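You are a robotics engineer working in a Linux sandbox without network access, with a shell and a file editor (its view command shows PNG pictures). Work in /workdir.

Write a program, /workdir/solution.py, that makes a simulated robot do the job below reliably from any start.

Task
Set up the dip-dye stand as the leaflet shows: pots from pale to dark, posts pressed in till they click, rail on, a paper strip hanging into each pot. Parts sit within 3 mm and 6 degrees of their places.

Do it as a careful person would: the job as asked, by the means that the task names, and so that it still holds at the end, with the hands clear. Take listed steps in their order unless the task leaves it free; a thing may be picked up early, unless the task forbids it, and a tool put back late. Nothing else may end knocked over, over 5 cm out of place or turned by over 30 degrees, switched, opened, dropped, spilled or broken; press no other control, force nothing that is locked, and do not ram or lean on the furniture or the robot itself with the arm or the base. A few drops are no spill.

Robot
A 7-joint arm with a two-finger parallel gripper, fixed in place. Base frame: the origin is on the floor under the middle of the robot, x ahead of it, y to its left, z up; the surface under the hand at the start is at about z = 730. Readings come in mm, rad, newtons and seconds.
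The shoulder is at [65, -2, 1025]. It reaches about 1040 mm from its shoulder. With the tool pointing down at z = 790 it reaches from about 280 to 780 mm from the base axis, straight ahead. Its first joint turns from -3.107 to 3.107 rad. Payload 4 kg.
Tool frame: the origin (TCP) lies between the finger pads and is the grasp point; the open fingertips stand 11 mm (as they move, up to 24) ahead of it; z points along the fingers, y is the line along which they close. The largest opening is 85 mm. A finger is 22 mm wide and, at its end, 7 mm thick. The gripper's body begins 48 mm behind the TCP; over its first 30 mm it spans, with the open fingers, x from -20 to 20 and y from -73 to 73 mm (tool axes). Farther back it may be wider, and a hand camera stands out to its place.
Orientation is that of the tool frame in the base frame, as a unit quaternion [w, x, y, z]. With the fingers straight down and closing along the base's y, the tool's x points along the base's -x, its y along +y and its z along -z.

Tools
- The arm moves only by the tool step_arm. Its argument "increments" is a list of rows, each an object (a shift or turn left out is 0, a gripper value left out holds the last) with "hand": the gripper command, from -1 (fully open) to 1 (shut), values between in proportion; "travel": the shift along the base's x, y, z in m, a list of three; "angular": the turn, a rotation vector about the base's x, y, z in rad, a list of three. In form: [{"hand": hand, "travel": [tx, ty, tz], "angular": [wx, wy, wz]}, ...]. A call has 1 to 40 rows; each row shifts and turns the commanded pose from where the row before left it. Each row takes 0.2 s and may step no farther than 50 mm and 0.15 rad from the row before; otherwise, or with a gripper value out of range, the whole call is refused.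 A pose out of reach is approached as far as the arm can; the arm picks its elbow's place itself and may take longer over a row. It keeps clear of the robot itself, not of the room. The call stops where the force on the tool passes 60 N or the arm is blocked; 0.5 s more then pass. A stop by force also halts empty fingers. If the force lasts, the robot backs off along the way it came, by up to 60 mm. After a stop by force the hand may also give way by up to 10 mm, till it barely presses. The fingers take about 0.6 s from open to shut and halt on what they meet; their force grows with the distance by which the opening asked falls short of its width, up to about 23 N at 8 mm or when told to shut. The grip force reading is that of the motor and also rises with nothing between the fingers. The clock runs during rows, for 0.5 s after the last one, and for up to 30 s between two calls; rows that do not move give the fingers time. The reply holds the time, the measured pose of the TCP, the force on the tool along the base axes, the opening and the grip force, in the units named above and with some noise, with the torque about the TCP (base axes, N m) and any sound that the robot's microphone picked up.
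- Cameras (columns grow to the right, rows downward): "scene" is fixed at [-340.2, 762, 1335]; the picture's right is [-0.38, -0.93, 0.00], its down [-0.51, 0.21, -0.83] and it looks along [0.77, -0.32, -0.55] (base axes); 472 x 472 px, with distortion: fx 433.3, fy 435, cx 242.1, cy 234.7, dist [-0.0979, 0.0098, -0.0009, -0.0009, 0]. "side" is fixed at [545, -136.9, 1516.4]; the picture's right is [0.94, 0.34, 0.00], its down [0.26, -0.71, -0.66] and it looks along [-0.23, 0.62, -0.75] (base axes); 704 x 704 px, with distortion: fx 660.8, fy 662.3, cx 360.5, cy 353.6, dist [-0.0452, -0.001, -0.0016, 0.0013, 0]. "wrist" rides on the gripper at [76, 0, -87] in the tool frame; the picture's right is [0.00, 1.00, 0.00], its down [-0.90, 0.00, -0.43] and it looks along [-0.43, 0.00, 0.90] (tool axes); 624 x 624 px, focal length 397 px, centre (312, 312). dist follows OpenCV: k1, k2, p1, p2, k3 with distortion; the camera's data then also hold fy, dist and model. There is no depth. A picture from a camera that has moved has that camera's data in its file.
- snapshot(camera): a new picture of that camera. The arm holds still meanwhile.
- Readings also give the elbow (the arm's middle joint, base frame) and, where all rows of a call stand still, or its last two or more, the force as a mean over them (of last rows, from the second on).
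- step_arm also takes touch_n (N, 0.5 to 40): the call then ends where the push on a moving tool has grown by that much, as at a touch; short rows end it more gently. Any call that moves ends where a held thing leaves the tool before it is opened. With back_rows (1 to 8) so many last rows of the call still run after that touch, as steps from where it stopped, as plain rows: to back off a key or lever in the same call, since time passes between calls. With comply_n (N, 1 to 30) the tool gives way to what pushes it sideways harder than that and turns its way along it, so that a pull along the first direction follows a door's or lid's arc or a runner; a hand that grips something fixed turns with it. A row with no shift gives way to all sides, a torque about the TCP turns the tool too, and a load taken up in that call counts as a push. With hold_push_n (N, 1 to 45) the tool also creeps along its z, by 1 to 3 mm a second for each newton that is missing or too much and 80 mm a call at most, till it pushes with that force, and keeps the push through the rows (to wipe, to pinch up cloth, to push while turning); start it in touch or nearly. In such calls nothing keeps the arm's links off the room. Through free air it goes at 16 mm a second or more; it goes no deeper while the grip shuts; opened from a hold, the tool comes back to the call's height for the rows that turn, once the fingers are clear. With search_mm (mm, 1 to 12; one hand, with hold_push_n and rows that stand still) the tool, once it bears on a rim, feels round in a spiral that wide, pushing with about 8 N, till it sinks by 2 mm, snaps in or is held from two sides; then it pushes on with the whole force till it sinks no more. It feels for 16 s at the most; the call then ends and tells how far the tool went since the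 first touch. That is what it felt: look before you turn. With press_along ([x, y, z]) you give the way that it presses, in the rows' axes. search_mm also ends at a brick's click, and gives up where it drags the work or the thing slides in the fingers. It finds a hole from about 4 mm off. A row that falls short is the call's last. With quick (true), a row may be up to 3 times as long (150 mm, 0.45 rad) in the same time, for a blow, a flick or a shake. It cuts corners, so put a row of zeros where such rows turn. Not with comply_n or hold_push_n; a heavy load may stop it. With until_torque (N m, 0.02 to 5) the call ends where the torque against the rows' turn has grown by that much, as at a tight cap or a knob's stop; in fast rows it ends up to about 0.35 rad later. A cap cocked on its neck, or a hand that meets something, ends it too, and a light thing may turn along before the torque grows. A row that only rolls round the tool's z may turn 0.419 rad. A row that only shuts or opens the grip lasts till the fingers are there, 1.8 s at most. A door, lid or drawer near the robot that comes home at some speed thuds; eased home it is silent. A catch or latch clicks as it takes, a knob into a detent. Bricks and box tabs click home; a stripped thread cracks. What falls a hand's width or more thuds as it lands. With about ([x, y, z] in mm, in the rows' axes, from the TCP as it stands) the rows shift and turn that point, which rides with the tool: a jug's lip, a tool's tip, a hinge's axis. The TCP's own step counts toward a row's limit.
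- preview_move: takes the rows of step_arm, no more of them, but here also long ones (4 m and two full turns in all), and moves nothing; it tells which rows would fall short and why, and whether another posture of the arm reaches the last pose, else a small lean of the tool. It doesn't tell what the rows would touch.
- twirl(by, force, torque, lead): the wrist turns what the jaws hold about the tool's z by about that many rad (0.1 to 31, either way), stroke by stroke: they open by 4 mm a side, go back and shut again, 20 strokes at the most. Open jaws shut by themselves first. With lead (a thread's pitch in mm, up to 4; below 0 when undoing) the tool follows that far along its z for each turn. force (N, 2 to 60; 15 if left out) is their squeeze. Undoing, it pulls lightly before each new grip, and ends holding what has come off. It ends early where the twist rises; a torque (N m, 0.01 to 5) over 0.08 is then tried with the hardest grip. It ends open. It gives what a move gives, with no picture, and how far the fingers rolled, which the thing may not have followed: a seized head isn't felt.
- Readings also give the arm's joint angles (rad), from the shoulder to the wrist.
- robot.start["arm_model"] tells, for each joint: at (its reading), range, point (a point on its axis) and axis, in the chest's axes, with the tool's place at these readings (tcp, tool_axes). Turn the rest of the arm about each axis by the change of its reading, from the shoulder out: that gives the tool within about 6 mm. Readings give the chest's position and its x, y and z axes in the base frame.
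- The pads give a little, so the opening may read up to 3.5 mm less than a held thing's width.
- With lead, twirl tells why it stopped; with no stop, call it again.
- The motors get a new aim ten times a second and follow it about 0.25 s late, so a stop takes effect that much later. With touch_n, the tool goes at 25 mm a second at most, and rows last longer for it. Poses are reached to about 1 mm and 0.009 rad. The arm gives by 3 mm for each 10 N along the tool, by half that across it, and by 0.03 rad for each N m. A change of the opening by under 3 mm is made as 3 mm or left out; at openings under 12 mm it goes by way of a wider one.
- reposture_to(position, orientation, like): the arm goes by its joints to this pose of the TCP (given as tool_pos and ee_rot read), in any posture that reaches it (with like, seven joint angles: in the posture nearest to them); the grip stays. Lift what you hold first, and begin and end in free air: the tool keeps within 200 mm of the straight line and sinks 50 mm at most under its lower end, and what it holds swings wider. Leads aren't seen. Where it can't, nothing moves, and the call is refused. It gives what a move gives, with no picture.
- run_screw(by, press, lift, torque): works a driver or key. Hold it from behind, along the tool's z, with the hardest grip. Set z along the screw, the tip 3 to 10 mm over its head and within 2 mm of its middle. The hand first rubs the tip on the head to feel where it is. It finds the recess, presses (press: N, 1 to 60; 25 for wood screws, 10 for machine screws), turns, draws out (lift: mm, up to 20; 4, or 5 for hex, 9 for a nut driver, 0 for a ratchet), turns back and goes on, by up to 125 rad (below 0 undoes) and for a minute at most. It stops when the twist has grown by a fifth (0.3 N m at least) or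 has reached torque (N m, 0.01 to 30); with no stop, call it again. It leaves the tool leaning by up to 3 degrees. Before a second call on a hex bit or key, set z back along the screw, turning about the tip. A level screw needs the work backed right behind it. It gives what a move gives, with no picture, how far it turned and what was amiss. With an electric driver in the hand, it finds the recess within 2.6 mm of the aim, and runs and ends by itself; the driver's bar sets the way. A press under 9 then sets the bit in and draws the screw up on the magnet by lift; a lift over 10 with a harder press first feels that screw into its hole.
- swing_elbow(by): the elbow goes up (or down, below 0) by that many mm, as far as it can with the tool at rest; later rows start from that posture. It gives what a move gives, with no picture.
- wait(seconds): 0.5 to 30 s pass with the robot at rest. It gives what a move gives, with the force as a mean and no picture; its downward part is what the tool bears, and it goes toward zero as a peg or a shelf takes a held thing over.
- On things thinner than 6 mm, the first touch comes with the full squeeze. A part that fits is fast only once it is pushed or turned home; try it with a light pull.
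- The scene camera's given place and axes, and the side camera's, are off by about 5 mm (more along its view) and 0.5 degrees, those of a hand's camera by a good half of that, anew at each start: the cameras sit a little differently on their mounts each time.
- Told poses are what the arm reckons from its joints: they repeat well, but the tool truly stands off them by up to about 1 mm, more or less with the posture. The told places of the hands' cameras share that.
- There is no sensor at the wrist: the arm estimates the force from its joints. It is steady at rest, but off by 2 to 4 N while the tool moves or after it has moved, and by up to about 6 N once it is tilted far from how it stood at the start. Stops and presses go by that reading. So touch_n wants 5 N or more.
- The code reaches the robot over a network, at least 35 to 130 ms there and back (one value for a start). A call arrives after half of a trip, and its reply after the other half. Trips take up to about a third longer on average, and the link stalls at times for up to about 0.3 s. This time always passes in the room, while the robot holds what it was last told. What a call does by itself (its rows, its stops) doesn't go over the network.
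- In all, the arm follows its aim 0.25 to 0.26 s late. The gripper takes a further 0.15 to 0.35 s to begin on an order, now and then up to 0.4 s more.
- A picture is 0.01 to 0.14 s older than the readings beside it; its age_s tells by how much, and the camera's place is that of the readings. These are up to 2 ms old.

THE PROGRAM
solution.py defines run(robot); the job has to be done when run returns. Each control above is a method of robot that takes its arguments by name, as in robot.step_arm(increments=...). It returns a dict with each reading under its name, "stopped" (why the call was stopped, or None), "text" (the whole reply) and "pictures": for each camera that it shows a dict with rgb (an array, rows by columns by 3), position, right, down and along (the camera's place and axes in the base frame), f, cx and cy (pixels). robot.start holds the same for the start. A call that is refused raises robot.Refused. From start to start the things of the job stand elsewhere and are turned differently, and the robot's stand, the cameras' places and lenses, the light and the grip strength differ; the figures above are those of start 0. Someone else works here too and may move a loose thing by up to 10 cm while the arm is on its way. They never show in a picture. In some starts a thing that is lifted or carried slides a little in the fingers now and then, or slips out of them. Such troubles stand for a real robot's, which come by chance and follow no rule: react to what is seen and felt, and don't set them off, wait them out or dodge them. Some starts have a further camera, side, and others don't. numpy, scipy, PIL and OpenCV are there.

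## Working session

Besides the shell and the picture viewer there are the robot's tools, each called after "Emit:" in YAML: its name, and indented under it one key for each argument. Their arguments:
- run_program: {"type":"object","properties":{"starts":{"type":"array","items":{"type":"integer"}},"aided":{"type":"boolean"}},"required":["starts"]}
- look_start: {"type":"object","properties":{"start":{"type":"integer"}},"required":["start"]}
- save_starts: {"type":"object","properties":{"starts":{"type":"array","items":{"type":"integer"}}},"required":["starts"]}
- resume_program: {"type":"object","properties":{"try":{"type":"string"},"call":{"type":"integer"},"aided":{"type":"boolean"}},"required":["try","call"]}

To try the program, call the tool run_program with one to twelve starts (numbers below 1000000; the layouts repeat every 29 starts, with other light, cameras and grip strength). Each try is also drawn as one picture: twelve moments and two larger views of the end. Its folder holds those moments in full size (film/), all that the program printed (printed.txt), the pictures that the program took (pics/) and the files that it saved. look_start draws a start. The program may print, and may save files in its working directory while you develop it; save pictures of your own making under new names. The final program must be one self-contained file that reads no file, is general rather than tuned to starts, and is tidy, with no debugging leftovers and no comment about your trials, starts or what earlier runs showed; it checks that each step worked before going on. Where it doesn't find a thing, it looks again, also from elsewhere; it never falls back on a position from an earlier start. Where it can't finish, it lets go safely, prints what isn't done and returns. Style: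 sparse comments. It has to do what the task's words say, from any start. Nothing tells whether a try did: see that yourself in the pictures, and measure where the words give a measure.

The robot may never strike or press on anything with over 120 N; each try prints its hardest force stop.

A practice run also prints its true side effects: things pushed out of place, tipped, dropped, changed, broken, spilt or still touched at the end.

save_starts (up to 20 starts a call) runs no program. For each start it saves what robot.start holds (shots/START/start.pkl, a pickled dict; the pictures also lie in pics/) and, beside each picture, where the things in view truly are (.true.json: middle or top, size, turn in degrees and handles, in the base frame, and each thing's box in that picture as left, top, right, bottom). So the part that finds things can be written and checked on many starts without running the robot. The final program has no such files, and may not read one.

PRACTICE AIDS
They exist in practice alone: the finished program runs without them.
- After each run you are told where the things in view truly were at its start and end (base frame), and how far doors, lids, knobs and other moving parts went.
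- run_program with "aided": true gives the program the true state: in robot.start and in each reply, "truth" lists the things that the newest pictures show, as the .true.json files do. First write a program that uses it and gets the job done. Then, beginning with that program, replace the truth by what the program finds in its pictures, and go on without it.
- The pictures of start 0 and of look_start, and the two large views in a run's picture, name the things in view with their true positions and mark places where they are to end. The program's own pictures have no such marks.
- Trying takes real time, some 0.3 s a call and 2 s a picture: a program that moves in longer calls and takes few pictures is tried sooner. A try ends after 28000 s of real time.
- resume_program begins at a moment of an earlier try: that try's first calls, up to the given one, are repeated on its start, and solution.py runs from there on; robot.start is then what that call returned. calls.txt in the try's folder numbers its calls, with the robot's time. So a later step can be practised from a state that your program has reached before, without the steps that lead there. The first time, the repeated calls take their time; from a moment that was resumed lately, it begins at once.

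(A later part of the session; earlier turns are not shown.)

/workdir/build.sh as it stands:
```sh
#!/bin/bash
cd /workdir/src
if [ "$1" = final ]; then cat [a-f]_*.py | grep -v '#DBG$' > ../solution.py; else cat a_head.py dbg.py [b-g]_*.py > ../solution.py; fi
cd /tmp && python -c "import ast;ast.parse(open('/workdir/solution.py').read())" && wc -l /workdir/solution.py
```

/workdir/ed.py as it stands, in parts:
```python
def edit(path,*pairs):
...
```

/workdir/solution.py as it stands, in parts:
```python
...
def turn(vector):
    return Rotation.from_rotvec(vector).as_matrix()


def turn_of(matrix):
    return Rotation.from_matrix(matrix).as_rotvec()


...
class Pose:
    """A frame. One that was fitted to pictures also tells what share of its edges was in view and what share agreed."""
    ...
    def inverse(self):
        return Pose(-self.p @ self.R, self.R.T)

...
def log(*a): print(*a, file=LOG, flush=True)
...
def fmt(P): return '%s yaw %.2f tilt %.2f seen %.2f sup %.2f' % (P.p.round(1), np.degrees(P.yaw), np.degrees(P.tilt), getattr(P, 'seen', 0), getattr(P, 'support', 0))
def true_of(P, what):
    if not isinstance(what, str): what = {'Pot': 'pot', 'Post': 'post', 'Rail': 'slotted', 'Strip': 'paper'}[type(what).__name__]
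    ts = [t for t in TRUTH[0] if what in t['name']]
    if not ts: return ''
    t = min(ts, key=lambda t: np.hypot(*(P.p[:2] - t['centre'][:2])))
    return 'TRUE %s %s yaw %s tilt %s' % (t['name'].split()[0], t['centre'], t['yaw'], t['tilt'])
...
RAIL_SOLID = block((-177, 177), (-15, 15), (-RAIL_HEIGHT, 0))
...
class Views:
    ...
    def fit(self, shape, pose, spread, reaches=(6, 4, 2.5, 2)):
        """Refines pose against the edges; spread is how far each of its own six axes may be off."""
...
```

```bash
cd /workdir && cat src/e_parts.py src/g_dbg.py src/dbg.py
```

```text
def facing(pose):
    """The same pose or its half turn, whichever the wrist reaches better."""
    return pose.turned(np.pi * round(wrap(azimuth(pose.p) + 0.5 - pose.yaw) / np.pi))


class Thing:
    """What is looked for and grasped.

    Its edges prove it if that share of them agrees. At its skin points it has its tone: hue in degrees,
    saturation and brightness. A wide search looks for its outline at these yaws and slopes.
    """
    spare, keyed = 0.0, False
    middle, yaws, slopes, freedom = 0.0, (0.0,), (0.0,), spread(3, 6, 3, 4)

    def colour(self, picture, pose):
        return picture.colour(pose(self.skin))

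    def mismatch(self, rgb):
        (red, green, blue), (hue, saturation, brightness) = rgb, self.tone
        off_hue = wrap(np.arctan2(np.sqrt(3) * (green - blue), 2 * red - green - blue) - np.radians(hue))
        own = np.ptp(rgb) / max(rgb)
        return (off_hue * min(saturation, own) / 0.07) ** 2 + ((own - saturation) / 0.12) ** 2 + (np.log(max(rgb) / brightness) / 0.25) ** 2

    def resembles(self, picture, pose):
        return True

    def credit(self, pictures, pose):
        """How well these pictures bear out a pose that was fitted to them."""
        colours = [self.colour(picture, pose) for picture in pictures if self.resembles(picture, pose)]
        mismatches = [self.mismatch(rgb) for rgb in colours if rgb is not None]
        return pose.support - 0.02 * np.median(mismatches or 100) - 0.4 * max(0.65 - pose.seen, 0)


class Lying(Thing):
    """A way in which a post or a strip can lie, with its axis rise over the ground."""
    hover, draw, spare, proof, keyed = 60.0, 40.0, 6.0, 0.55, True
    middle, yaws, slopes = 45.0, np.radians(np.arange(0, 360, 5)), np.radians(np.arange(-66, 67, 6))
    heights, freedom = (25, 85), np.r_[4, 4, 6, np.radians([0.1, 8, 4])]

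    def __init__(self, edges, outline, tone, rise, width, squeeze, grips, roll=0.0):
        self.edges, self.outline, self.tone = edges, outline, tone
        self.skin = block(range(28, 80, 3), (0,), (10 if roll else 0,))
        self.rise, self.width, self.squeeze, self.grips, self.roll = rise, width, squeeze, grips, roll
        self.opening = width + 12

    def tool_for(self, pose, along, heading, lean):
        R = pose.unrolled().R @ attitude(heading, lean)
        tip = pose([along, 0, 2 + 11 * abs(np.sin(lean)) - self.rise])
        return Pose(tip - fingertip(self.width) * R[:, 2], R)

    def low_grasp(self, pose):
        """The grasp from behind its head, with which it can be turned upright."""
        return self.tool_for(pose, 12, 0, np.radians(65))


class Part(Thing):
    """A part's x axis is the heading of the hand that holds it.

    pad is the point of the tool that goes to its point grip; feet are the points that enter its place,
    by entry; it is carried with them at level, and looked at gap over its place and back from it.
    If it strays, it may stand with its origin at one of the heights, or lie in one of the ways.
    """
    pad, grip = np.array([0, 0, 5.0]), np.array([0, 0, -12.0])
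    lean, pace, gap, back, squeeze, leeway = 15, 40, 14.0, 0.0, 0.0, 4.0
    home, stored, heights, ways = (310, 0), (), (), ()

    def __init__(self, name, x, z, yaw):
        self.name, self.place = name, Pose.level(x, 0, z, yaw)

    def tool_for(self, pose):
        """The grasp with the least lean that the arm can also lift from."""
        turns = [pose.R @ attitude(0, lean) for lean in np.radians(np.arange(self.lean, 41 if self.lean else 1, 2))]
        return min((Pose(pose(self.grip) - R @ self.pad, R) for R in turns), key=lambda tool: effort(tool, max(self.hover, self.draw)))

    @classmethod
    def obstacle(cls, pose):
        half, radius, top = cls.footprint
        return pose.lifted(top), half, radius

    def turned_for_grasp(self, pose, obstacles):
        """A round part may be taken from the side where the hand has room."""
        if self.keyed:
            return facing(pose)
        hand, ahead = hand_points(self.opening), pose.turned(azimuth(pose.p) - pose.yaw)

        def cost(swing):
            tool = self.tool_for(ahead.turned(swing))
            return 3 * abs(swing) - 2 * min(clearance(tool(hand), obstacles), 10) + effort(tool, self.hover)
        return ahead.turned(min(np.radians(np.arange(-90, 91, 10)), key=cost))

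    def choose(self, found, pending):
        return min(found, key=lambda pose: np.linalg.norm(pose.p - SHOULDER), default=None)

    def spot(self, picture, centre, holder):
        """Such parts where they are kept."""
        fits = [picture.fit(self.edges, holder @ Pose.level(*at, np.pi / 2), spread(1.5, 0.3, 0.3, 2), (4, 2.5, 2))
                for at in (self.stored if holder else ())]
        log('   in holder', [round(f.support, 2) for f in fits])  #DBG
        return [pose for pose in fits if pose.support > self.proof]


class Pot(Part):
    width, opening, hover, draw, pace = 45.0, 63.0, 60.0, 20.0, 30
    feet, entry, slack, level = np.array([[0, 0, -POT_HEIGHT]]), SEAT_DEPTH, 0.7, TABLE + 104
    edges = outline = POT_EDGES
    held_edges, solids, proof, footprint = staticmethod(held_pot_edges), [POT_SOLID], 0.6, ((0, 0), 23, 0)
    home, heights, skin = (-320, 45), (68,), circle(0, 0, 0, 20, 40)[:, :3]
    TONES = [(62, 0.1, 220), (52, 0.82, 205), (29, 0.82, 215), (2, 0.7, 165), (6, 0.36, 82)]

    def __init__(self, name, index):
        super().__init__(name, SEATS[index], POT_HEIGHT - SEAT_DEPTH, 0)
        self.tone = self.TONES[index]

    def resembles(self, picture, pose):
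        rgb = self.colour(picture, pose)
        log('   resembles', rgb, rgb is not None and [round(pot.mismatch(rgb)) for pot in POTS])  #DBG
        return rgb is not None and self.mismatch(rgb) < min(pot.mismatch(rgb) for pot in POTS) + 10

    def spot(self, picture, centre, holder):
        found = []
        for score, guess in picture.search(POT_EDGES, [*centre[:2], TABLE + 60], 260, count=10):
            pose = picture.fit(POT_EDGES, guess, spread(3, 3, 0.1, 0.1))
            pose.colour = self.colour(picture, pose)
            if score > 0.3: log('   pot', round(score, 2), fmt(pose), pose.colour)  #DBG
            if score > 0.45 and pose.support > self.proof and pose.colour is not None:
                found.append(pose)
        return found

    def choose(self, found, pending):
        pots = [part for part in pending if isinstance(part, Pot)]
        costs = np.array([[pot.mismatch(pose.colour) for pose in found] for pot in pots]).reshape(len(pots), -1)
        log('   costs', costs.round(0).tolist())  #DBG
        return next((found[j] for i, j in zip(*linear_sum_assignment(costs)) if pots[i] is self and costs[i, j] < 40), None)


class Post(Part):
    width, opening, hover, draw, back = 18.0, 34.0, 75.0, 25.0, 16.0
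    feet, entry, slack, level = np.array([[0, 0, -POST_BODY - PEG]]), PEG, 0.45, TABLE + 138
    edges = held_edges = staticmethod(post_edges)
    solids, proof, footprint = [POST_SOLID], 0.5, ((0, 0), 9, PIN)
    stored = [(-48, y, 109) for y in (-35, 35)]
    outline, heights = np.vstack([circle(0, 0, 0, 9, 28), circle(0, 0, PIN, 2.2, 8)]), (111,)
    tone, skin = (18, 0.2, 95), circle(0, 0, 0, 6.5, 16)[:, :3]
    ways = [Lying(lying_post_edges, ended(lying_post_edges([43, 0, 1000]), 9, 0, POST_BODY), tone, 9, 18, 0, (12, 43, 74))]


class Rail(Part):
    width, opening, hover, draw, pace = 28.0, 45.0, 60.0, 15.0, 30
    pad, grip, lean = np.array([0, 0, 20.5]), np.array([0, 0, -6.0]), 0
    feet, entry, slack, level = np.array([[x, 0, -RAIL_HEIGHT] for x in (-POST_X, POST_X)]), PIN, 0.9, TABLE + 158
    edges = held_edges = outline = RAIL_EDGES
    solids, proof, footprint = [RAIL_SOLID], 0.5, ((176, 14), 0, 0)
    home, keyed, tone, skin = (15, 110), True, (16, 0.2, 105), block(range(-150, 151, 10), (-9, 9), (0,))
    heights, yaws, slopes = (25, 75), np.radians(np.arange(0, 180, 1.5)), np.radians(np.arange(-30, 31, 1.5))

    def spot(self, picture, centre, holder):
        guesses = picture.search(RAIL_EDGES, [*centre[:2], TABLE + RAIL_HEIGHT], 200, self.yaws, count=3)
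        fits = [picture.fit(RAIL_EDGES, guess, spread(3, 0.5, 0.05, 1)) for _, guess in guesses]
        log('   rails', [(round(g[0], 2), fmt(f)) for g, f in zip(guesses, fits)])  #DBG
        return [pose for pose in fits if pose.support > 0.75 and pose.seen > 0.7][:1]


class Strip(Part):
    width, opening, squeeze, hover, draw = 27.5, 40.0, 21.5, 55.0, 96.0
    pad, grip = np.array([-3, 0, 19.0]), np.array([0, 0, -10.0])
    feet, entry, slack, level = np.array([[0, 0, -STRIP_LENGTH]]), STRIP_LENGTH - CLIP_HEIGHT, 0.6, TABLE + 152
    edges, held_edges = staticmethod(clip_edges), staticmethod(held_strip_edges)
    solids, proof, gap, footprint = [CLIP_SOLID, BLADE_SOLID], 0.45, 28.0, ((6, 14), 0, 0)
    stored, keyed, leeway = [(45, 42 * k, 120) for k in range(-2, 3)], True, 10.0
    outline, heights, yaws = CLIP_EDGES, (125,), np.radians(np.arange(0, 180, 6))
    tone, skin = (33, 0.38, 195), block((-3, 0, 3), range(-10, 11, 4), (0,))
    ways = [Lying(FLAT_STRIP_EDGES, ended(FLAT_STRIP_EDGES, 10, 0, STRIP_LENGTH), (50, 0.03, 235), 6, 27.5, 21.5, (10,)),
            Lying(EDGEWISE_STRIP_EDGES, ended(EDGEWISE_STRIP_EDGES, 1.5, 0, STRIP_LENGTH), (50, 0.03, 200), 13, 12, 7, (10,), np.radians(35))]


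POTS = [Pot(f'the {name} pot', i) for i, name in enumerate(('cream', 'yellow', 'orange', 'red', 'brown'))]
POSTS = [Post(f'the post at the {end} end', x, POST_BODY, np.pi / 2) for end, x in (('pale', -POST_X), ('dark', POST_X))]
RAIL = Rail('the rail', 0, POST_BODY + RAIL_HEIGHT, 0)
STRIPS = [Strip(f'strip {i + 1}', x, POST_BODY + RAIL_HEIGHT + CLIP_HEIGHT, np.pi / 2) for i, x in enumerate(SEATS)]
PARTS = [*POTS, *POSTS, RAIL, *STRIPS]


RNG = np.random.default_rng()
DROPS = {int(RNG.integers(5, 7)), int(RNG.integers(8, 13))}
_deliver = Job.deliver
RNG = np.random.default_rng()
def deliver(self, part):
    k = PARTS.index(part)
    if k in DROPS:
        DROPS.discard(k)
        arm = self.arm
        def cut(poses, opening=None, **o):
            del arm.send
            n = int(RNG.uniform() ** 1.5 * (len(poses) - 1))
            if n: arm.send(poses[:n])
            arm.send(poses[n:n + 3], part.opening + 5)
            arm.fingers(part.opening + 5)
            log('DROPPED', part.name, n, len(poses), self.base.inverse()(arm.tool.p).round())
            arm.width = 0
            raise Trouble('dropped')
        arm.send = cut
    return _deliver(self, part)
Job.deliver = deliver



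import pickle, time, inspect
LOG = open('log.txt', 'w')
np.set_printoptions(suppress=True, linewidth=200, precision=2)
def log(*a): print(*a, file=LOG, flush=True)
KNOWN = ('clock', 'tool_pos', 'ee_rot', 'ft_force', 'wrist_torque', 'width', 'finger_force', 'joint angles', 'elbow', 'chest', 'joints allow')
def extra(reply):
    return ' | '.join(l for l in reply['text'].split('\n') if not l.startswith(KNOWN + ('mean force',))).replace('the force on the tool changed by as much as was asked', 'TOUCH').replace("; the commanded pose now lies on the row's line, as far along as the tool got", '')
COUNT = [0]
TRUTH = [[]]
SEEN = {}
def keep(name, reply, **more):
    COUNT[0] += 1
    r = {k: v for k, v in reply.items() if k != 'pictures'}
    r['pictures'] = {k: {a: (cv2.imencode('.png', b, [cv2.IMWRITE_PNG_COMPRESSION, 1])[1] if a == 'rgb' else b) for a, b in v.items()} for k, v in reply['pictures'].items()}
    r.update(more)
    pickle.dump(r, open('s%03d_%s.pkl' % (COUNT[0], name), 'wb'))
    TRUTH[0] = [t for t in reply.get('truth', []) if 'yaw' in t]
    log('  PIC', COUNT[0], name)
    for t in TRUTH[0]:
        old = SEEN.setdefault(t['name'], [])
        if not any(np.linalg.norm(np.subtract(t['centre'], c)) < 4 for c in old):
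            if len(old) >= {'paper strip': 5, 'rail post': 2}.get(t['name'], 1): log('   NEWPLACE', t['name'], t['centre'], t['yaw'], t['tilt'], 'was', old[-1])
            old.append(t['centre'])
def fmt(P): return '%s yaw %.2f tilt %.2f seen %.2f sup %.2f' % (P.p.round(1), np.degrees(P.yaw), np.degrees(P.tilt), getattr(P, 'seen', 0), getattr(P, 'support', 0))
def true_of(P, what):
    if not isinstance(what, str): what = {'Pot': 'pot', 'Post': 'post', 'Rail': 'slotted', 'Strip': 'paper'}[type(what).__name__]
    ts = [t for t in TRUTH[0] if what in t['name']]
    if not ts: return ''
    t = min(ts, key=lambda t: np.hypot(*(P.p[:2] - t['centre'][:2])))
    return 'TRUE %s %s yaw %s tilt %s' % (t['name'].split()[0], t['centre'], t['yaw'], t['tilt'])
SKIP = 0
CURRENT = [None]
```

```bash
cd /workdir && cat src/f_job.py
```

```text
SAFE = TABLE + 180
LOOKOUTS = [(0, 60), (-300, 20), (300, 20), (-160, -110), (160, -110), (-180, 170), (180, 170), (-480, 0), (480, 0)]


class Job:
    def __init__(self, robot):
        self.robot, self.arm = robot, Arm(robot)
        self.mount = np.zeros(6)
        self.base = self.holder = None
        self.placed, self.loose, self.lost, self.tried = set(), {}, {}, []
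        self.held = self.hold = self.source = None

    def snap(self):
        reply = self.robot.snapshot(camera='wrist')
        keep(inspect.stack()[1].function, reply, tool=(self.arm.tool.p, self.arm.tool.R), width=self.arm.width, mount=self.mount, base=self.base and (self.base.p, self.base.R), hold=self.hold and (self.hold.p, self.hold.R))  #DBG
        return Picture(reply['pictures']['wrist'], self.mount)

    def fingers(self):
        return [self.arm.tool(solid) for solid in finger_solids(self.arm.width)]

    def solids(self, over=TABLE):
        """The bodies of the placed parts that reach over this height."""
        bodies = [(self.base @ part.place)(solid) for part in self.placed for solid in part.solids]
        return [body for body in bodies if body[:, 2].max() > over]

    def others(self):
        """The kinds and poses of the parts that are placed or waiting."""
        return ([(type(part), self.base @ part.place) for part in self.placed]
                + [(kind, pose) for kind, poses in self.loose.items() for pose in poses])

    def obstacles(self):
        blocks = [(self.base, BASE_BLOCKS)] + [(self.holder, HOLDER_BLOCKS)] * bool(self.holder)
        return ([(frame @ Pose(top), half, 0) for frame, own in blocks for top, half in own]
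                + [kind.obstacle(pose) for kind, pose in self.others()])

    def look_at(self, point, heading, distance):
        turns = [attitude(heading, lean) for lean in np.radians([*range(22, 51, 4), *range(18, -11, -4)])]
        self.arm.straighten()
        self.arm.travel(min((Pose(point - R @ (distance * CAMERA_AXIS + CAMERA_AT), R) for R in turns), key=effort), SAFE, opening=85)
        return self.snap().without(self.fingers())

    def survey(self, centre):
        """A picture from above, aimed short so that the fingers hide little round centre."""
        return self.look_at(centre - turn(azimuth(centre) * UP) @ [55, 0, 0], azimuth(centre), 380)

    def guesses_at_base(self):
        """Where the base may be: by the fixed cameras, then by looking round with the hand's."""
        yaws = np.radians(np.arange(0, 360, 3))
        if self.base is not None:
            yield self.base.p
        for camera in ('scene', 'side'):
            if camera in self.robot.start['pictures']:
                picture = Picture(self.robot.snapshot(camera=camera)['pictures'][camera])
                for _, pose in picture.search(BASE_EDGES, [*self.robot.start['tool_pos'][:2], BASE_TOP], 600, yaws, 4.0):
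                    log(' fixed', camera, _, fmt(pose))  #DBG
                    yield pose.p
        for swing in (0, -0.6, 0.6, -1.2, 1.2):
            yield turn((azimuth(self.robot.start['tool_pos']) + swing) * UP) @ [560, 0, BASE_TOP]

    def find_base(self):
        """Finds the base and, from four views of it, how the hand's camera sits."""
        for centre in self.guesses_at_base():
            pictures = [self.look_at(centre, azimuth(centre), 400)]
            found = pictures[0].search(BASE_EDGES, centre, 220, np.radians(np.arange(0, 360, 2)), 3.0)
            log(' base search', [(s, fmt(p)) for s, p in found])  #DBG
            if not found or found[0][0] < 0.3:
                continue
            self.base = found[0][1]
            heading = facing(self.base.turned(np.pi / 2)).yaw
            pictures += [self.look_at(self.base.p, heading + swing, distance) for swing, distance in ((-1.2, 260), (0, 230), (1.2, 260))]
            mount, base, support = calibrate([picture.without(self.solids()) for picture in pictures], self.base)
            log(' calibrated', mount[:3], np.degrees(mount[3:]), fmt(base), support, true_of(base, 'base'))  #DBG
            if support > 0.7:
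                self.mount, self.base = mount, base
                return
        raise Missing('the base was not found')

    def site(self, picture, part):
        """Where the picture shows this part's place to be."""
        prior = Pose.level(*self.base.p[:2], BASE_TOP, self.base.yaw)
        base = picture.without(self.solids()).fit(BASE_EDGES, prior, spread(1.5, 0.5, 0.02, 0.3))
        log('   base', fmt(base), true_of(base, 'base'))  #DBG
        if base.support < 0.65:
            raise BaseMoved('the base is not where it was')
        self.base = base
        if isinstance(part, Strip):
            rail = picture.without(self.solids(RAIL_TOP + 10)).fit(RAIL_EDGES, base @ RAIL.place, spread(1, 0.5, 0.05, 0.3), (4, 2.5, 2))
            log('   rail', fmt(rail), true_of(rail, 'slotted'))  #DBG
            if rail.support < 0.45:
                raise Trouble('the rail is not where it was')
            base = rail @ RAIL.place.inverse()
        return base @ part.place

    def is_new(self, part, pose):
        return all(pose.apart(other) > 12 for kind, other in self.others() if kind is type(part))

    def take_stock(self, part, centre):
        """Notes the parts of this kind that wait near centre."""
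        picture = self.survey(centre)
        if part.stored:
            self.holder = picture.locate(HOLDER_EDGES, centre, 220)
        self.loose[type(part)] = []
        self.loose[type(part)] = [pose for pose in part.spot(picture, centre, self.holder) if self.is_new(part, pose)]

    def hunt(self, part, centre):
        """This part where it has strayed to near centre, standing or lying, as seen from three sides; or None."""
        ground = Pose.level(*centre[:2], TABLE + 20, azimuth(centre))
        pictures = [self.look_at(ground([x, y, 0]), ground.yaw, 330) for x, y in ((0, -100), (-130, 0), (0, 100))]
        best, top = None, 0.58
        for way, height in [(way, height) for way in [part, *part.ways] for height in way.heights]:
            views = Views([picture.without(self.solids(TABLE + height + 4)) for picture in pictures])
            for pose in views.strays(way, [*centre[:2], TABLE + height]):
                pose.way = way
                credit = way.credit(views.pictures, pose) - 0.1 * sum(pose.apart(other) < 6 for other in self.tried)
                free = way is part or clearance(pose(way.skin), [(self.base, BASE_BLOCKS[0][1], 0)]) > 0
                if credit > 0.5: log('   stray', height, [part, *part.ways].index(way), fmt(pose), round(credit, 2), free, true_of(pose, part))  #DBG
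                if credit > top and free and self.is_new(part, pose):
                    best, top = pose, credit
            if top > 0.8:
                break
        self.tried += [best] * bool(best)
        return best

    def waiting(self, part):
        loose = self.loose.get(type(part), [])
        pose = part.choose(loose, self.pending())
        if pose:
            loose.remove(pose)
        return pose

    def searches(self, part):
        """What one way after the other of looking for this part turns up."""
        if part in self.lost:
            yield self.hunt(part, self.lost[part].p)
        yield self.waiting(part)
        for lookout in [part.home, *LOOKOUTS]:
            self.take_stock(part, self.base([*lookout, 20]))
            yield self.waiting(part)
            if part.stored and self.holder:
                break
        for lookout in LOOKOUTS:
            yield self.hunt(part, self.base([*lookout, 20]))
        raise Missing('it was not found')

    def recognise(self, thing, pose):
        picture = self.snap().without(self.fingers() + self.solids(pose.p[2]))
        seen = picture.fit(thing.edges, pose, spread(3, 3, 0.3, 3 if thing.keyed else 0.1), (10, 6, 4, 2.5, 2))
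        log('   recognise', fmt(seen), (seen.p - pose.p).round(1), true_of(seen, CURRENT[0]))  #DBG
        if seen.support < thing.proof or seen.seen < 0.25 or not thing.resembles(picture, seen):
            self.loose.clear()
            raise Trouble('it is not where it was')
        return seen.settled()

    def grasp(self, thing, pose, tool_for):
        """Takes hold of a part that stands, or lies, about at pose, and lifts it."""
        arm = self.arm
        arm.straighten()
        arm.travel(tool_for(pose).lifted(thing.hover), SAFE, opening=thing.opening)
        for _ in range(3):
            before, pose = pose, self.recognise(thing, pose)
            if pose.apart(before) < 1.5:
                break
        arm.approach(tool_for(pose), 7, thing.spare)
        pose = self.recognise(thing, pose)
        if np.linalg.norm(tool_for(pose).p - arm.tool.p) > 1.2:
            arm.approach(tool_for(pose), 3, thing.spare)
        arm.fingers(thing.squeeze)
        self.held, self.source, self.hold = thing, pose, arm.tool.inverse() @ pose
        self.hold.p[1] = 0
        self.feel_hold()
        arm.go(arm.aim.lifted(thing.draw), step=20)

    def trouble_with(self, tool, opening, room):
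        """What speaks against bringing the hand to this pose: strain, and less than this room round it."""
        return effort(tool, 120) + 4 * max(room - clearance(tool(hand_points(opening)), self.obstacles()), 0)

    def lay_out(self, way, pose):
        """Moves a lying part to the emptied tray, with its head towards the robot, and tells where."""
        arm, centre = self.arm, self.base([*Pot.home, 20])
        tray = self.survey(centre).locate(TRAY_EDGES, centre, 200)
        if tray is None:
            raise Trouble('the tray was not found')
        spots = [tray @ Pose.level(x, 0, TRAY_FLOOR + way.rise, yaw) @ Pose([-50, 0, 0]) for x in (-20, 20) for yaw in way.yaws]
        spot = min(spots, key=lambda spot: self.trouble_with(way.low_grasp(spot), way.opening, 25) + 30 * abs(wrap(spot.yaw - azimuth(spot.p))))
        grips = [(along, heading, lean) for along in way.grips for heading in (0, np.pi) for lean in np.radians(np.arange(-60, 61, 10))]
        grip = min(grips, key=lambda grip: self.trouble_with(way.tool_for(pose, *grip), way.opening, 10)
                   + self.trouble_with(way.tool_for(spot, *grip), way.opening, 10) + 5 * abs(grip[2]))
        log('   lay_out', fmt(spot), np.round(grip, 2), 'costs', self.trouble_with(way.low_grasp(spot), way.opening, 25), self.trouble_with(way.tool_for(pose, *grip), way.opening, 10), self.trouble_with(way.tool_for(spot, *grip), way.opening, 10))  #DBG
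        self.grasp(way, pose, lambda seen: way.tool_for(seen, *grip))
        goal = spot.nudged([0, 0, 0, way.roll, 0, 0]) @ self.hold.inverse()
        arm.travel(goal.lifted(20), SAFE + 15, step=40)
        arm.sink(28, 6, 28)
        self.let_go()
        return spot @ Pose([50, 0, 0])

    def fetch(self, part):
        """Takes the part by its head; a lying one is first moved if the hand has no room there."""
        for _ in range(4):
            pose = next(filter(None, self.searches(part)))
            way = pose.way or part
            if way is part:
                return self.grasp(part, part.turned_for_grasp(pose.settled(), self.obstacles()), part.tool_for)
            if way.roll or abs(wrap(pose.yaw - azimuth(pose.p))) > 1 or self.trouble_with(way.low_grasp(pose), way.opening, 6) > 0:
                self.lost[part] = self.lay_out(way, pose)
                continue
            self.grasp(way, pose, way.low_grasp)
            self.held, self.source, self.hold = part, self.source @ FOOT_FIRST, self.hold @ FOOT_FIRST
            return None
        raise Trouble('it could not be picked up')

    def holding(self):
        return self.held is not None and abs(self.arm.width - self.held.width) < 4

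    def feel_hold(self):
        if not self.holding():
            raise Trouble('it is not in the fingers')

    def see_hold(self, picture, part):
        """Measures how the part sits in the fingers, where it may have slid or turned."""
        self.feel_hold()
        freedom = np.r_[3, 0.5, 1.5, np.radians([0.5, 2, 0.3])]
        expected = self.arm.tool @ self.hold
        seen = picture.fit(part.held_edges, expected, freedom)
        log('   held', fmt(seen), (expected.inverse() @ seen).p, np.degrees(turn_of(expected.R.T @ seen.R)), true_of(seen, part))  #DBG
        if seen.support < 0.75:
            slides = [expected @ Pose(part.grip + [x, 0, z], turn([0, pitch, 0])) @ Pose(-part.grip)
                      for x in (-4, 0, 4) for z in range(-25, 0, 4) for pitch in np.radians(range(-12, 13, 3))]
            best = max((picture.fit(part.held_edges, slide, freedom, (5, 3, 2)) for slide in slides), key=lambda fit: fit.support * fit.seen)
            log('   slid', fmt(best), (expected.inverse() @ best).p, np.degrees(turn_of(expected.R.T @ best.R)))  #DBG
            seen = best if best.support > seen.support + 0.15 else seen
        if seen.support < 0.4:
            raise Trouble('it cannot be made out in the fingers')
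        self.hold = self.arm.tool.inverse() @ seen
        return picture.without(self.fingers() + [seen(solid) for solid in part.solids])

    def deliver(self, part):
        arm = self.arm

        def lookout(place):
            return place @ Pose([-part.back, 0, part.entry + part.gap]) @ self.hold.inverse()

        place = self.base @ part.place
        spare = part.level - place(part.feet[0])[2] - part.entry - part.gap
        usual = facing(place).yaw - place.yaw
        spin = min((usual, usual + np.pi), key=lambda spin: max(effort(lookout(place.turned(spin)), spare), 10))
        over = lookout(place.turned(spin)).lifted(spare)
        arm.travel(over, over.p[2], step=part.pace)
        for _ in range(9):
            place = self.site(self.see_hold(self.snap(), part), part).turned(spin)
            over = lookout(place)
            log('   miss', round(self.miss(over, part.feet), 2), 'above', round(arm.tool.p[2] - over.p[2], 1))  #DBG
            if self.miss(over, part.feet) > 4 or arm.tool.p[2] > over.p[2] + 10:
                arm.go(over.lifted(max(arm.tool.p[2] - over.p[2], 0)), over, step=7, touch_n=8)
            elif self.seat(part, place @ self.hold.inverse()):
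                return
            else:
                arm.go(arm.aim.lifted(over.p[2] - arm.tool.p[2]), over, step=15)
        raise Trouble('it would not go into its place')

    def miss(self, goal, points):
        """How far these points of the held part are to the side of where they would be with the tool at goal."""
        points = self.hold(points)
        return np.linalg.norm((goal(points) - self.arm.tool(points))[:, :2], axis=1).max()

    def align(self, goal, points, heights, slack):
        for height in heights:
            self.arm.steer(goal.lifted(height), self.hold(points.mean(0)))
            log('   steer', round(self.miss(goal, points), 2))  #DBG
            if self.miss(goal, points) < slack:
                break

    def seat(self, part, goal):
        """Lowers the part into its place and tells whether it went all the way."""
        arm = self.arm

        def short():
            return arm.tool.p[2] - goal.p[2]

        arm.go(goal.lifted(part.entry + 7), step=15)
        self.align(goal, part.feet, part.entry + np.array([4, 3, 2.5, 2]), part.slack)
        arm.sink(short() + 6, 7, 10 if part.entry > 20 else 30)
        if part.leeway < short() < part.entry + 3 and not isinstance(part, Strip):
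            log('   caught', round(short(), 1), 'miss', round(self.miss(goal, part.feet), 2))  #DBG
            arm.grope()
        self.feel_hold()
        log('   short', round(short(), 1), 'miss', round(self.miss(goal, part.feet), 2))  #DBG
        if short() > part.leeway:
            return False
        if isinstance(part, Strip):
            self.align(goal, part.grip[None], [short() + 1.5] * 3, 0.5)
        return True

    def press_home(self, part):
        """Presses a post that has not clicked yet with the shut fingertips on its pin."""
        arm = self.arm
        for force in (30, 40):
            if 'snap' in arm.heard:
                return
            place = facing(self.site(self.look(part), part))
            R = attitude(place.yaw, 0)
            over = Pose(place([0, 0, PIN + 8]) - R @ [0, 3, fingertip(0)], R)
            arm.travel(over.lifted(25), SAFE, opening=0)
            arm.go(over)
            arm.sink(35, force, 35)
            self.let_go()
        if 'snap' not in arm.heard:
            raise Trouble('it did not click')

    def let_go(self):
        """Opens the fingers on what they hold and lifts the hand clear."""
        arm, rise = self.arm, 0
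        if self.held is not None:
            arm.fingers(self.held.opening)
            rise = self.held.hover * (arm.aim.p[2] < SAFE)
            self.held = self.hold = None
        arm.go(within_reach(arm.aim.lifted(max(rise, SAFE - arm.aim.p[2]))), step=35)

    def sits(self, picture, part):
        place = self.site(picture.without([(self.base @ part.place)(solid) for solid in part.solids]), part)
        seen = picture.fit(part.edges, place, spread(2, 1, 0.5, 3 if part.keyed else 0.1))
        off = place.inverse() @ seen
        log('   sits', fmt(seen), off.p, np.degrees([off.yaw, off.tilt]), true_of(seen, part))  #DBG
        return seen.support > part.proof * 0.9 and np.linalg.norm(off.p) < 3 and max(abs(off.yaw), off.tilt) < np.radians(5.5)

    def look(self, part):
        place = facing(self.base @ part.place)
        return self.look_at(place.p, place.yaw, 330 if part is RAIL else 220)

    def install(self, part):
        lost = self.lost.get(part)
        if not (lost and lost.apart(self.base @ part.place) < 120 and self.sits(self.look(part), part)):
            self.fetch(part)
            self.arm.heard = ''
            self.deliver(part)
            if isinstance(part, Post) and 'snap' not in self.arm.heard:
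                self.arm.sink(18, 25, 18)
            self.let_go()
            self.lost[part] = self.base @ part.place
            if not self.sits(self.snap().without(self.fingers()), part):
                raise Trouble('it does not sit in its place')
        if isinstance(part, Post):
            self.press_home(part)
        self.placed.add(part)

    def review(self, stage):
        """Strikes those parts of a finished stage off the placed ones that no longer sit."""
        picture = self.look_at(self.base(stage[len(stage) // 2].place.p), facing(self.base.turned(np.pi / 2)).yaw, 260)
        self.placed -= {part for part in stage if not self.sits(picture, part)}

    def recover(self, part):
        """Puts back what is still held, or notes where it was lost."""
        arm = self.arm
        if self.holding():
            goal = self.source @ self.hold.inverse()
            try:
                arm.travel(goal.lifted(self.held.draw), max(part.level + np.linalg.norm(self.hold(part.feet.mean(0))), SAFE), step=part.pace)
                arm.sink(self.held.draw + 5, 8)
            except Trouble:
                if self.holding():
                    return
        if self.held is not None:
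            self.lost[part] = arm.tool
        self.let_go()

    def do(self, part):
        """Installs the part, trying anew after each trouble."""
        trouble = None
        for _ in range(7):
            log('PART', part.name, _); CURRENT[0] = part  #DBG
            try:
                if trouble:
                    self.recover(part)
                if self.held is not None:
                    continue
                if self.base is None or isinstance(trouble, BaseMoved):
                    self.find_base()
                self.install(part)
                if part in (POTS[-1], STRIPS[-1]):
                    self.review(POTS if part in POTS else STRIPS)
                return
            except Missing:
                raise
            except (Trouble, self.robot.Refused) as new:
                log('TROUBLE', new)  #DBG
                print('TROUBLE', part.name, new)  #DBG
                trouble = new
        raise Trouble(trouble)

    def pending(self):
        return [part for part in PARTS if part not in self.placed]


def run(robot):
    job = Job(robot)
    job.placed = set(PARTS[:SKIP])  #DBG
    try:
        for _ in range(2 * len(PARTS)):
            if job.pending():
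                job.do(job.pending()[0])
    except Trouble as trouble:
        print('Stopped:', trouble)
        with contextlib.suppress(Trouble, robot.Refused):
            job.recover(job.pending()[0] if job.pending() else STRIPS[-1])
    print('Not done: ' + ', '.join(part.name for part in job.pending()) if job.pending() else 'The stand is set up.')
```

```bash
cd /workdir && cat seeh.py hsv.py rec.sh summ.sh ed.py st.py evh.py; ls runs | tail -40
```

```text
XS,TRIG,MARG=eval(os.environ.get('PRM','2,0.85,0.06'))
def see(picture,part,expected):
    freedom = np.r_[XS, 0.5, 2, np.radians([0.5, 2, 0.3])]
    first = seen = picture.fit(part.held_edges, expected, freedom)
    if seen.support < TRIG:
        slides = [expected @ Pose(part.grip + [0, 0, z], turn([0, pitch, 0])) @ Pose(-part.grip)
                  for z in range(-24, 13, 3) for pitch in np.radians(range(-12, 13, 2))]
        def worth(fit):
            off=expected.inverse()@fit
            g=off(part.grip)-part.grip
            return fit.support*min(fit.seen/first.seen,1)-MARG*min(np.hypot(g[2]/2,off.tilt/0.035),3)-0.01*g[0]**2
        seen = max([seen]+[picture.fit(part.held_edges, slide, freedom, (5, 3, 2)) for slide in slides], key=worth)
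    return first,seen
from st import *
import re,pickle
from multiprocessing import Pool
KIND={'paper':STRIPS[0],'rail':POSTS[0],'slotted':RAIL}
MID={Strip:52.5,Post:39.5,Pot:28,Rail:5}
def collect():
    out=[]
    for f in sorted(glob.glob('runs/01[3-9]*/log.txt')+glob.glob('runs/0[2-9]*/log.txt')):
        run=f.split('/')[1]; n=None; first=True
        for l in open(f):
            if 'PIC' in l: n=int(l.split()[1])
            if l.strip().startswith('fingers'): first=True
            if l.startswith('   held ['):
                m=re.search(r'TRUE (\w+) \[(.*?)\] yaw (\S+) tilt (\S+)',l)
                if m and first: out.append((run,n,m.group(1),np.array(eval(m.group(2))),float(m.group(4))))
                first=False
    return out
exec(open('seeh.py').read())
def one(c):
    run,n,name,true,tilt=c; part=KIND.get(name,POTS[0])
    p=raw(run,n); B,H=state(p)
    first,seen=see(p,part,H)
    off=np.array([0,0,-MID[type(part)]])
    return run,n,type(part).__name__,first.support,seen.support,H.inverse()(true)-off,H.inverse()(seen(off))-off,tilt,np.degrees(seen.tilt)
if __name__=='__main__':
    cv2.setNumThreads(1)
    C=[c for c in collect() if type(KIND.get(c[2],POTS[0])).__name__ in sys.argv[1] and c[4]<45]
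    with Pool(2) as P: R=P.map(one,C)
    for k in sys.argv[1].split(','):
        r=[x for x in R if x[2]==k]
        E=np.array([x[6]-x[5] for x in r]); print(k,len(r),'sup',np.percentile([x[3] for x in r],[0,2,10,50]),'err med',np.median(E,0),'sd',E.std(0))
        for x in r:
            if x[3]<0.7 or np.abs(x[6]-x[5]-np.median(E,0)).max()>2 or np.abs(x[5]).max()>3.5 or abs(x[7]-x[8])>1.6: print('  ',x[0],x[1],'sup %.2f %.2f'%x[3:5],'true',x[5].round(1),x[7],'est',x[6].round(1),round(x[8],1))
#!/bin/bash
# recovery digest
awk '/DROPPED|left the tool/{on=1} /^PART .* 0$/{if(on)print "   ...ok"; on=0} on' $1/log.txt | grep -E "${2:-DROPPED|PART|TROUBLE|stray|lay_out|recognise \[|held \[|slid|fingers|short|stopped in|TOUCH|sits|heard|ok$|locate}" | sed 's/ q \[.*\] t / t /; s/ err \[.* F / F /; s/np.float64//g; s/ \+/ /g; s/the commanded pose is now the measured one//' | cut -c1-${3:-190}
#!/bin/bash
# usage: summ.sh RUNDIR pattern
grep -E "${2:-PART|TROUBLE|slid|caught|heard|stopped in}" $1/log.txt | sed 's/ q \[.*\] t / t /; s/ err \[.* F / F /; s/np.float64//g'| cut -c1-${3:-200}
def edit(path,*pairs):
    path='/workdir/src/'+path
    f=open(path).read()
    for a,b in pairs:
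        if isinstance(a,tuple): i=f.index(a[0]); a=f[i:f.index(a[1],i)] if a[1] else f[i:]
        assert a in f,a
        f=f.replace(a,b)
    open(path,'w').write(f)
from vt import *
def placed_solids(B,n,over):
    b=[(B@p.place)(s) for p in PARTS[:n] for s in p.solids]
    return [x for x in b if x[:,2].max()>over]
def pics(run,ns):
    ps=[raw(run,n) for n in ns]; out=[]
    for p in ps:
        q=p.without([p.tool(s) for s in finger_solids(p.o['width'])]); out.append(q)
    return out
def hunt(ps,part,n,centre,thr=0.55,show=True):
    B=Pose(*ps[0].o['base']); R=[]
    for i,way in enumerate([part,*part.ways]):
        for h in way.heights:
            t=time.time()
            v=Views([p.without(placed_solids(B,n,TABLE+h+4)) for p in ps])
            for pose in v.strays(way,[*centre[:2],TABLE+h]):
                pose.way=way; pose.tag=(i,h); R.append(pose)
    R.sort(key=lambda p:-p.support)
    if show:
        for p in R[:8]:
            if p.support>thr: print(p.tag,fmt(p),'mid',p([p.way.middle and 40,0,0]).round())
    return R
if __name__=='__main__':
    for run,c in (('020_start35',(410,310)),('020_start36',(290,495))):
        ps=pics(run,(35,36,37)); t=time.time(); R=hunt(ps,POSTS[0],5,c); print(time.time()-t, [(t['centre'],t['tilt']) for t in truth(ps[0].o,'post')])
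from st import *
import re,sys
from multiprocessing import Pool
def cases(pat='runs/021*'):
    for f in sorted(glob.glob(pat+'/log.txt')):
        for l in open(f):
            if l.startswith('CASE'):
                a=l.split(); yield f.split('/')[1],int(a[1]),int(a[2]),int(a[3]),(float(a[4]),float(a[5]))
def centre_of(part,pose):
    lying=isinstance(pose.way,Lying)
    d={Post:40,Strip:54,Pot:28,Rail:6}[type(part)]
    return pose([d,0,0]) if lying else pose([0,0,-d])
def tones(part,p,ps):
    if isinstance(p.way,Lying): pts=block(np.arange(28,80,3.),(0,),(0 if isinstance(part,Post) else 1 if not p.way.roll else 10,))
    elif isinstance(part,Post): pts=circle(0,0,0,6.5,16)[:,:3]
    else: pts=block((-3,0,3),np.arange(-10,11,4.),(0,))
    o=''
    for q in ps:
        c=q.colour(p(pts))
        if c is not None:
            r,g,b=c; o+=' (%d %.2f %d)'%(np.degrees(np.arctan2(np.sqrt(3)*(g-b),2*r-g-b)),np.ptp(c)/c.max(),c.max())
    return o
def one(c):
    run,k,n,first,centre=c; part=PARTS[k]
    ps=pics(run,range(first,first+3)); t=time.time()
    R=hunt(ps,part,n,centre,show=False); t=time.time()-t
    name={Post:'post',Strip:'paper',Pot:'pot',Rail:'slotted'}[type(part)]
    T={}
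    for p in ps:
        for x in truth(p.o,name): T[tuple(x['centre'])]=x
    out=[f'== {run} k{k} pic{first} {centre} {t:.0f}s  truth '+str([(tuple(int(v) for v in x['centre']),x['tilt']) for x in T.values()])]
    shown=[]; nf=0
    for p in R:
        cc=centre_of(part,p)
        if any(np.linalg.norm(cc-s)<4 and w is p.way for s,w in shown): continue
        d=min([np.linalg.norm(cc-np.array(x)) for x in T] or [999])
        if d>6:
            nf+=1
            if nf>2: continue
        if p.support<0.45: break
        shown.append((cc,p.way))
        out.append(f"   {'T' if d<6 else 'F'} {p.tag} c {cc.round()} d {d:.0f} tilt {np.degrees(p.tilt):.0f} seen {p.seen:.2f} sup {p.support:.2f} "+tones(part,p,ps))
    return '\n'.join(out)
if __name__=='__main__':
    ks=eval(sys.argv[1]); cv2.setNumThreads(1)
    with Pool(2) as P:
        for s in P.imap(one,[c for c in cases(*sys.argv[2:]) if c[1] in ks]): print(s,flush=True)
016_start22
016_start23
016_start24
016_start25
016_start26
016_start27
016_start29
016_start30
016_start31
017_start12
017_start20
017_start30
019_start30
019_start35
020_start35
020_start36
021_start37
021_start38
021_start39
021_start40
021_start41
021_start42
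021_start43
021_start44
021_start45
021_start46
021_start47
021_start48
022_start50
022_start51
022_start52
022_start53
022_start54
022_start55
022_start56
022_start57
022_start58
022_start60
022_start61
022_start62
```

```bash
cd /workdir && ./build.sh && cat vt.py && (time PRM=2,0.7,0.07 python hsv.py Strip,Rail) 2>&1 | tail -60
```

```text
1304 /workdir/solution.py
import sys,glob,time,os
from dev import load,shot,sheet,json
for f in sorted(glob.glob('/workdir/src/[acde]_*.py')): exec(open(f).read())
def log(*a): print(*a)
np.set_printoptions(suppress=True,linewidth=200,precision=2)
def tool_of(o):
    if 'tool' in o: return Pose(*o['tool']),o['width']
    if 'ee_rot' in o:
        w,x,y,z=o['ee_rot']; return Pose(o['tool_pos'],Rotation.from_quat([x,y,z,w]).as_matrix()),o['width']
    d=o['pictures']['wrist']; a=np.arcsin(.43)
    cam=Picture(d).told
    return cam@Pose(CAMERA_AT,np.array([[0,-np.cos(a),-np.sin(a)],[1,0,0],[0,-np.sin(a),np.cos(a)]])).inverse(),85
def wrist(o,mount=(0,)*6):
    T,w=tool_of(o); p=Picture(o['pictures']['wrist'],mount,[T(s) for s in finger_solids(w)]); p.tool=T; return p
def get(run,n,mount=(0,)*6):
    o=shot(glob.glob(f'/workdir/runs/{run}*/s{n:03d}_*.pkl')[0]); p=wrist(o,o.get('mount',mount) if not np.any(mount) else mount); p.o=o; return p
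def truth(o,name): return [t for t in o['truth'] if name in t['name'] and 'yaw' in t]
def draw(pic,items,crop=None,k=1,reach=2):
    im=np.clip(pic.rgb[:,:,::-1]*(0.6+0.4*pic.clear[...,None]),0,255).astype(np.uint8)
    x0=y0=0
    if crop is not None:
        c=pic.project(crop[0]); x0,y0=[int(np.clip(v-crop[1]/2,0,im.shape[0]-crop[1])) for v in c]; im=im[y0:y0+crop[1],x0:x0+crop[1]]
    im=cv2.resize(im,None,fx=k,fy=k,interpolation=cv2.INTER_CUBIC)
    for shape,pose in items:
        e=shape(pose.inverse()(pic.camera.p)) if callable(shape) else shape
        P,m,_=pic.measure(e,pose,reach)
        for q,r in zip(pic.project(P) if len(P) else [],m):
            cv2.circle(im,tuple((((q-[x0,y0]+.5)*k-.5)*16).astype(int)),16,(0,255,0) if abs(r)<.9 else (0,0,255),-1,cv2.LINE_AA,4)
    return im
def fmt(P): return '%s yaw %.2f tilt %.2f seen %.2f sup %.2f'%(P.p.round(1),np.degrees(P.yaw),np.degrees(P.tilt),getattr(P,'seen',0),getattr(P,'support',0))
def state(p):
    o=p.o; B=Pose(*o['base']) if o.get('base') else None; H=p.tool@Pose(*o['hold']) if o.get('hold') else None
    return B,H
def raw(run,n):
    o=shot(glob.glob(f'/workdir/runs/{run}*/s{n:03d}_*.pkl')[0]); p=Picture(o['pictures']['wrist'],o['mount']); p.tool=Pose(*o['tool']); p.o=o; return p
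def crop(p,pt,sz,k):
    c=p.project(pt); x0,y0=[int(np.clip(v-sz/2,0,624-sz)) for v in c]
    return cv2.resize(p.o['pictures']['wrist']['rgb'][y0:y0+sz,x0:x0+sz,::-1],None,fx=k,fy=k,interpolation=cv2.INTER_CUBIC)
Strip 193 sup [0.32 0.73 0.8  1.  ] err med [ 0.12 -0.21  0.58] sd [0.78 0.53 1.22]
   013_start3 58 sup 1.00 1.00 true [-0.5  0.8  0.8] 0.0 est [-0.5  0.3 -1. ] 0.3
   013_start5 59 sup 1.00 1.00 true [ 0.2 -0.5  1.2] 1.0 est [ 0.2  0.5 -0.3] 0.4
   014_start11 58 sup 0.98 0.98 true [-0.5  1.4 -3.5] 0.0 est [ 1.   0.8 -0.1] 0.4
   014_start15 62 sup 0.82 0.82 true [-0.6  0.1 -2. ] 0.0 est [-0.4 -0.2  0.9] 0.6
   014_start16 57 sup 0.84 0.84 true [1.  0.6 0.8] 0.0 est [-0.4 -0.2 -0.9] 0.3
   014_start8 58 sup 1.00 1.00 true [ 0.2 -0.2  0.2] 0.0 est [-0.6 -0.2 -1.4] 0.3
   014_start9 55 sup 0.82 0.82 true [-0.1  0.4  1.4] 1.0 est [-0.6  0.5 -0.3] 0.2
   016_start23 54 sup 0.95 0.95 true [-1.   0.4 -3.2] 0.0 est [-0.1  0.2 -0.5] 0.4
   016_start27 74 sup 0.96 0.96 true [0.8 0.2 1.7] 0.0 est [ 0.7 -0.2  0.2] 0.6
   016_start31 63 sup 0.76 0.76 true [ 0.7 -0.1  2.2] 0.0 est [-0.4 -0.1 -0.2] 0.4
   017_start20 70 sup 0.91 0.91 true [ 1.3  0.3 -5. ] 1.0 est [ 2.   0.3 -1.2] 0.5
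   022_start52 135 sup 0.32 0.86 true [-5.4 -0.7 -0.6] 0.0 est [-2.4 -0.  -6.2] 5.0
   022_start52 174 sup 0.42 0.84 true [-6.1 -0.5 -0.5] 0.0 est [-2.7  0.3 -8.8] 4.7
   022_start56 75 sup 0.81 0.81 true [ 3.5  0.9 -1. ] 2.0 est [ 2.8 -0.  -0.6] 1.1
   022_start60 115 sup 0.41 0.71 true [-1.7  0.5 11.1] 1.0 est [-1.  -0.3 12.7] 0.2
   022_start62 75 sup 1.00 1.00 true [-0.2 -0.   1. ] 0.0 est [-0.6  0.6 -1.2] 0.6
   022_start62 102 sup 0.83 0.83 true [ 4.5  0.7 -1.2] 1.0 est [ 2.1  0.4 -0.5] 0.4
Rail 41 sup [0.56 0.59 0.68 0.78] err med [-0.31 -0.15  0.05] sd [0.63 0.39 0.66]
   013_start6 45 sup 0.68 0.68 true [ 1.  -1.  -1.4] 0.0 est [ 0.6 -0.3 -0. ] 0.6
   014_start17 45 sup 0.68 0.68 true [-0.3 -0.2 -0.1] 0.0 est [-0.4 -0.1  0.1] 0.8
   014_start18 46 sup 0.68 0.70 true [-0.5  0.3 -1.8] 0.0 est [-0.4  0.5 -0.3] 0.2
   016_start24 48 sup 0.60 0.65 true [ 0.   0.5 -1.3] 0.0 est [ 0.3 -0.  -0.1] 0.5
   016_start31 49 sup 0.56 0.69 true [-0.  -0.7 -1.6] 0.0 est [-1.1 -0.6 -1.8] 1.1
   021_start45 49 sup 0.63 0.65 true [-0.3 -0.1 -1.7] 0.0 est [-0.4 -0.1 -0.9] 0.2

real	0m12.392s
user	0m21.072s
sys	0m1.205s
```

```bash
cd /workdir && python - <<'E'
from ed import edit
edit('f_job.py',(('        freedom = np.r_[3, 0.5, 1.5','        if seen.support < 0.4:'),
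'''        freedom = np.r_[2, 0.5, 2, np.radians([0.5, 2, 0.3])]
        expected = self.arm.tool @ self.hold
        seen = first = picture.fit(part.held_edges, expected, freedom)
        log('   held', fmt(seen), (expected.inverse() @ seen).p, np.degrees(turn_of(expected.R.T @ seen.R)), true_of(seen, part))  #DBG

        def worth(fit):
            off = expected.inverse() @ fit
            across, _, down = off(part.grip) - part.grip
            return (fit.support * min(fit.seen / max(first.seen, 0.01), 1)
                    - 0.065 * min(np.hypot(down / 2, off.tilt / 0.035), 3) - 0.01 * across ** 2)

        if seen.support < part.unmoved:
            slides = [expected @ Pose(part.grip + [0, 0, z], turn([0, pitch, 0])) @ Pose(-part.grip)
                      for z in range(-24, 13, 3) for pitch in np.radians(range(-12, 13, 2))]
            seen = max([first] + [picture.fit(part.held_edges, slide, freedom, (5, 3, 2)) for slide in slides], key=worth)
            log('   slid', fmt(seen), (expected.inverse() @ seen).p, np.degrees(turn_of(expected.R.T @ seen.R)))  #DBG
'''))
edit('e_parts.py',
("    lean, pace, gap, back, squeeze, leeway = 15, 40, 14.0, 0.0, 0.0, 4.0\n","    lean, pace, gap, back, squeeze, leeway, unmoved = 15, 40, 14.0, 0.0, 0.0, 4.0, 0.9\n"),
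("    solids, proof, footprint = [RAIL_SOLID], 0.5, ((176, 14), 0, 0)","    solids, proof, unmoved, footprint = [RAIL_SOLID], 0.5, 0.55, ((176, 14), 0, 0)"),
("    stored, keyed, leeway = [(45, 42 * k, 120) for k in range(-2, 3)], True, 10.0","    stored, keyed, leeway, unmoved = [(45, 42 * k, 120) for k in range(-2, 3)], True, 10.0, 0.7"))
E
(time PRM=2,0.9,0.065 python hsv.py Pot,Post) 2>&1 | tail -60; ./build.sh final; grep -n "DBG\|log(" solution.py
```

```text
Pot 274 sup [0.34 0.62 0.86 0.9 ] err med [ 0.1  -0.07  0.04] sd [0.54 0.46 0.44]
   013_start5 8 sup 0.86 0.89 true [-0.9 -1.  -4.5] 1.0 est [-0.2 -0.  -4.2] 0.3
   013_start5 23 sup 0.50 0.82 true [-2.1 -0.2 -2.8] 3.0 est [ 0.1  0.2 -1.5] 7.1
   014_start11 23 sup 0.46 0.94 true [ -0.9  -0.  -10.1] 0.0 est [ -0.6  -0.7 -10.8] 0.7
   014_start17 23 sup 0.39 0.98 true [ 0.6 -0.9 -4.5] 1.0 est [ 0.5  0.2 -4.2] 0.3
   014_start8 28 sup 0.85 0.86 true [-1.4  0.3 -3.8] 2.0 est [-0.5  0.1 -3.3] 2.4
   017_start20 8 sup 0.34 0.92 true [  0.7  -0.2 -20.4] 0.0 est [  0.3  -0.  -19.8] 0.2
   019_start35 18 sup 0.46 0.92 true [ -0.2  -0.2 -13.8] 6.0 est [  0.4  -0.2 -13.1] 6.0
   021_start39 54 sup 0.37 0.89 true [  0.5   0.8 -18.6] 2.0 est [ -0.1  -0.3 -19.1] 1.7
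Post 91 sup [0.68 0.71 0.77 0.85] err med [-0.01 -0.15 -0.21] sd [0.56 0.48 0.56]
   013_start5 39 sup 0.72 0.87 true [ 0.2 -0.2  1.2] 0.0 est [ 0.   0.2 -1.3] 0.2
   022_start57 47 sup 0.68 0.87 true [-0.1 -0.5 -0.6] 1.0 est [ 0.7 -0.2 -0.9] 0.9
   022_start61 54 sup 0.68 0.71 true [-0.2 -0.8 -1.4] 1.0 est [ 0.2 -0.3 -1.3] 0.9

real	2m48.639s
user	4m55.028s
sys	0m1.727s
1222 /workdir/solution.py
607:    tone = np.log(rgb + 25)
677:        return (off_hue * min(saturation, own) / 0.07) ** 2 + ((own - saturation) / 0.12) ** 2 + (np.log(max(rgb) / brightness) / 0.25) ** 2
```

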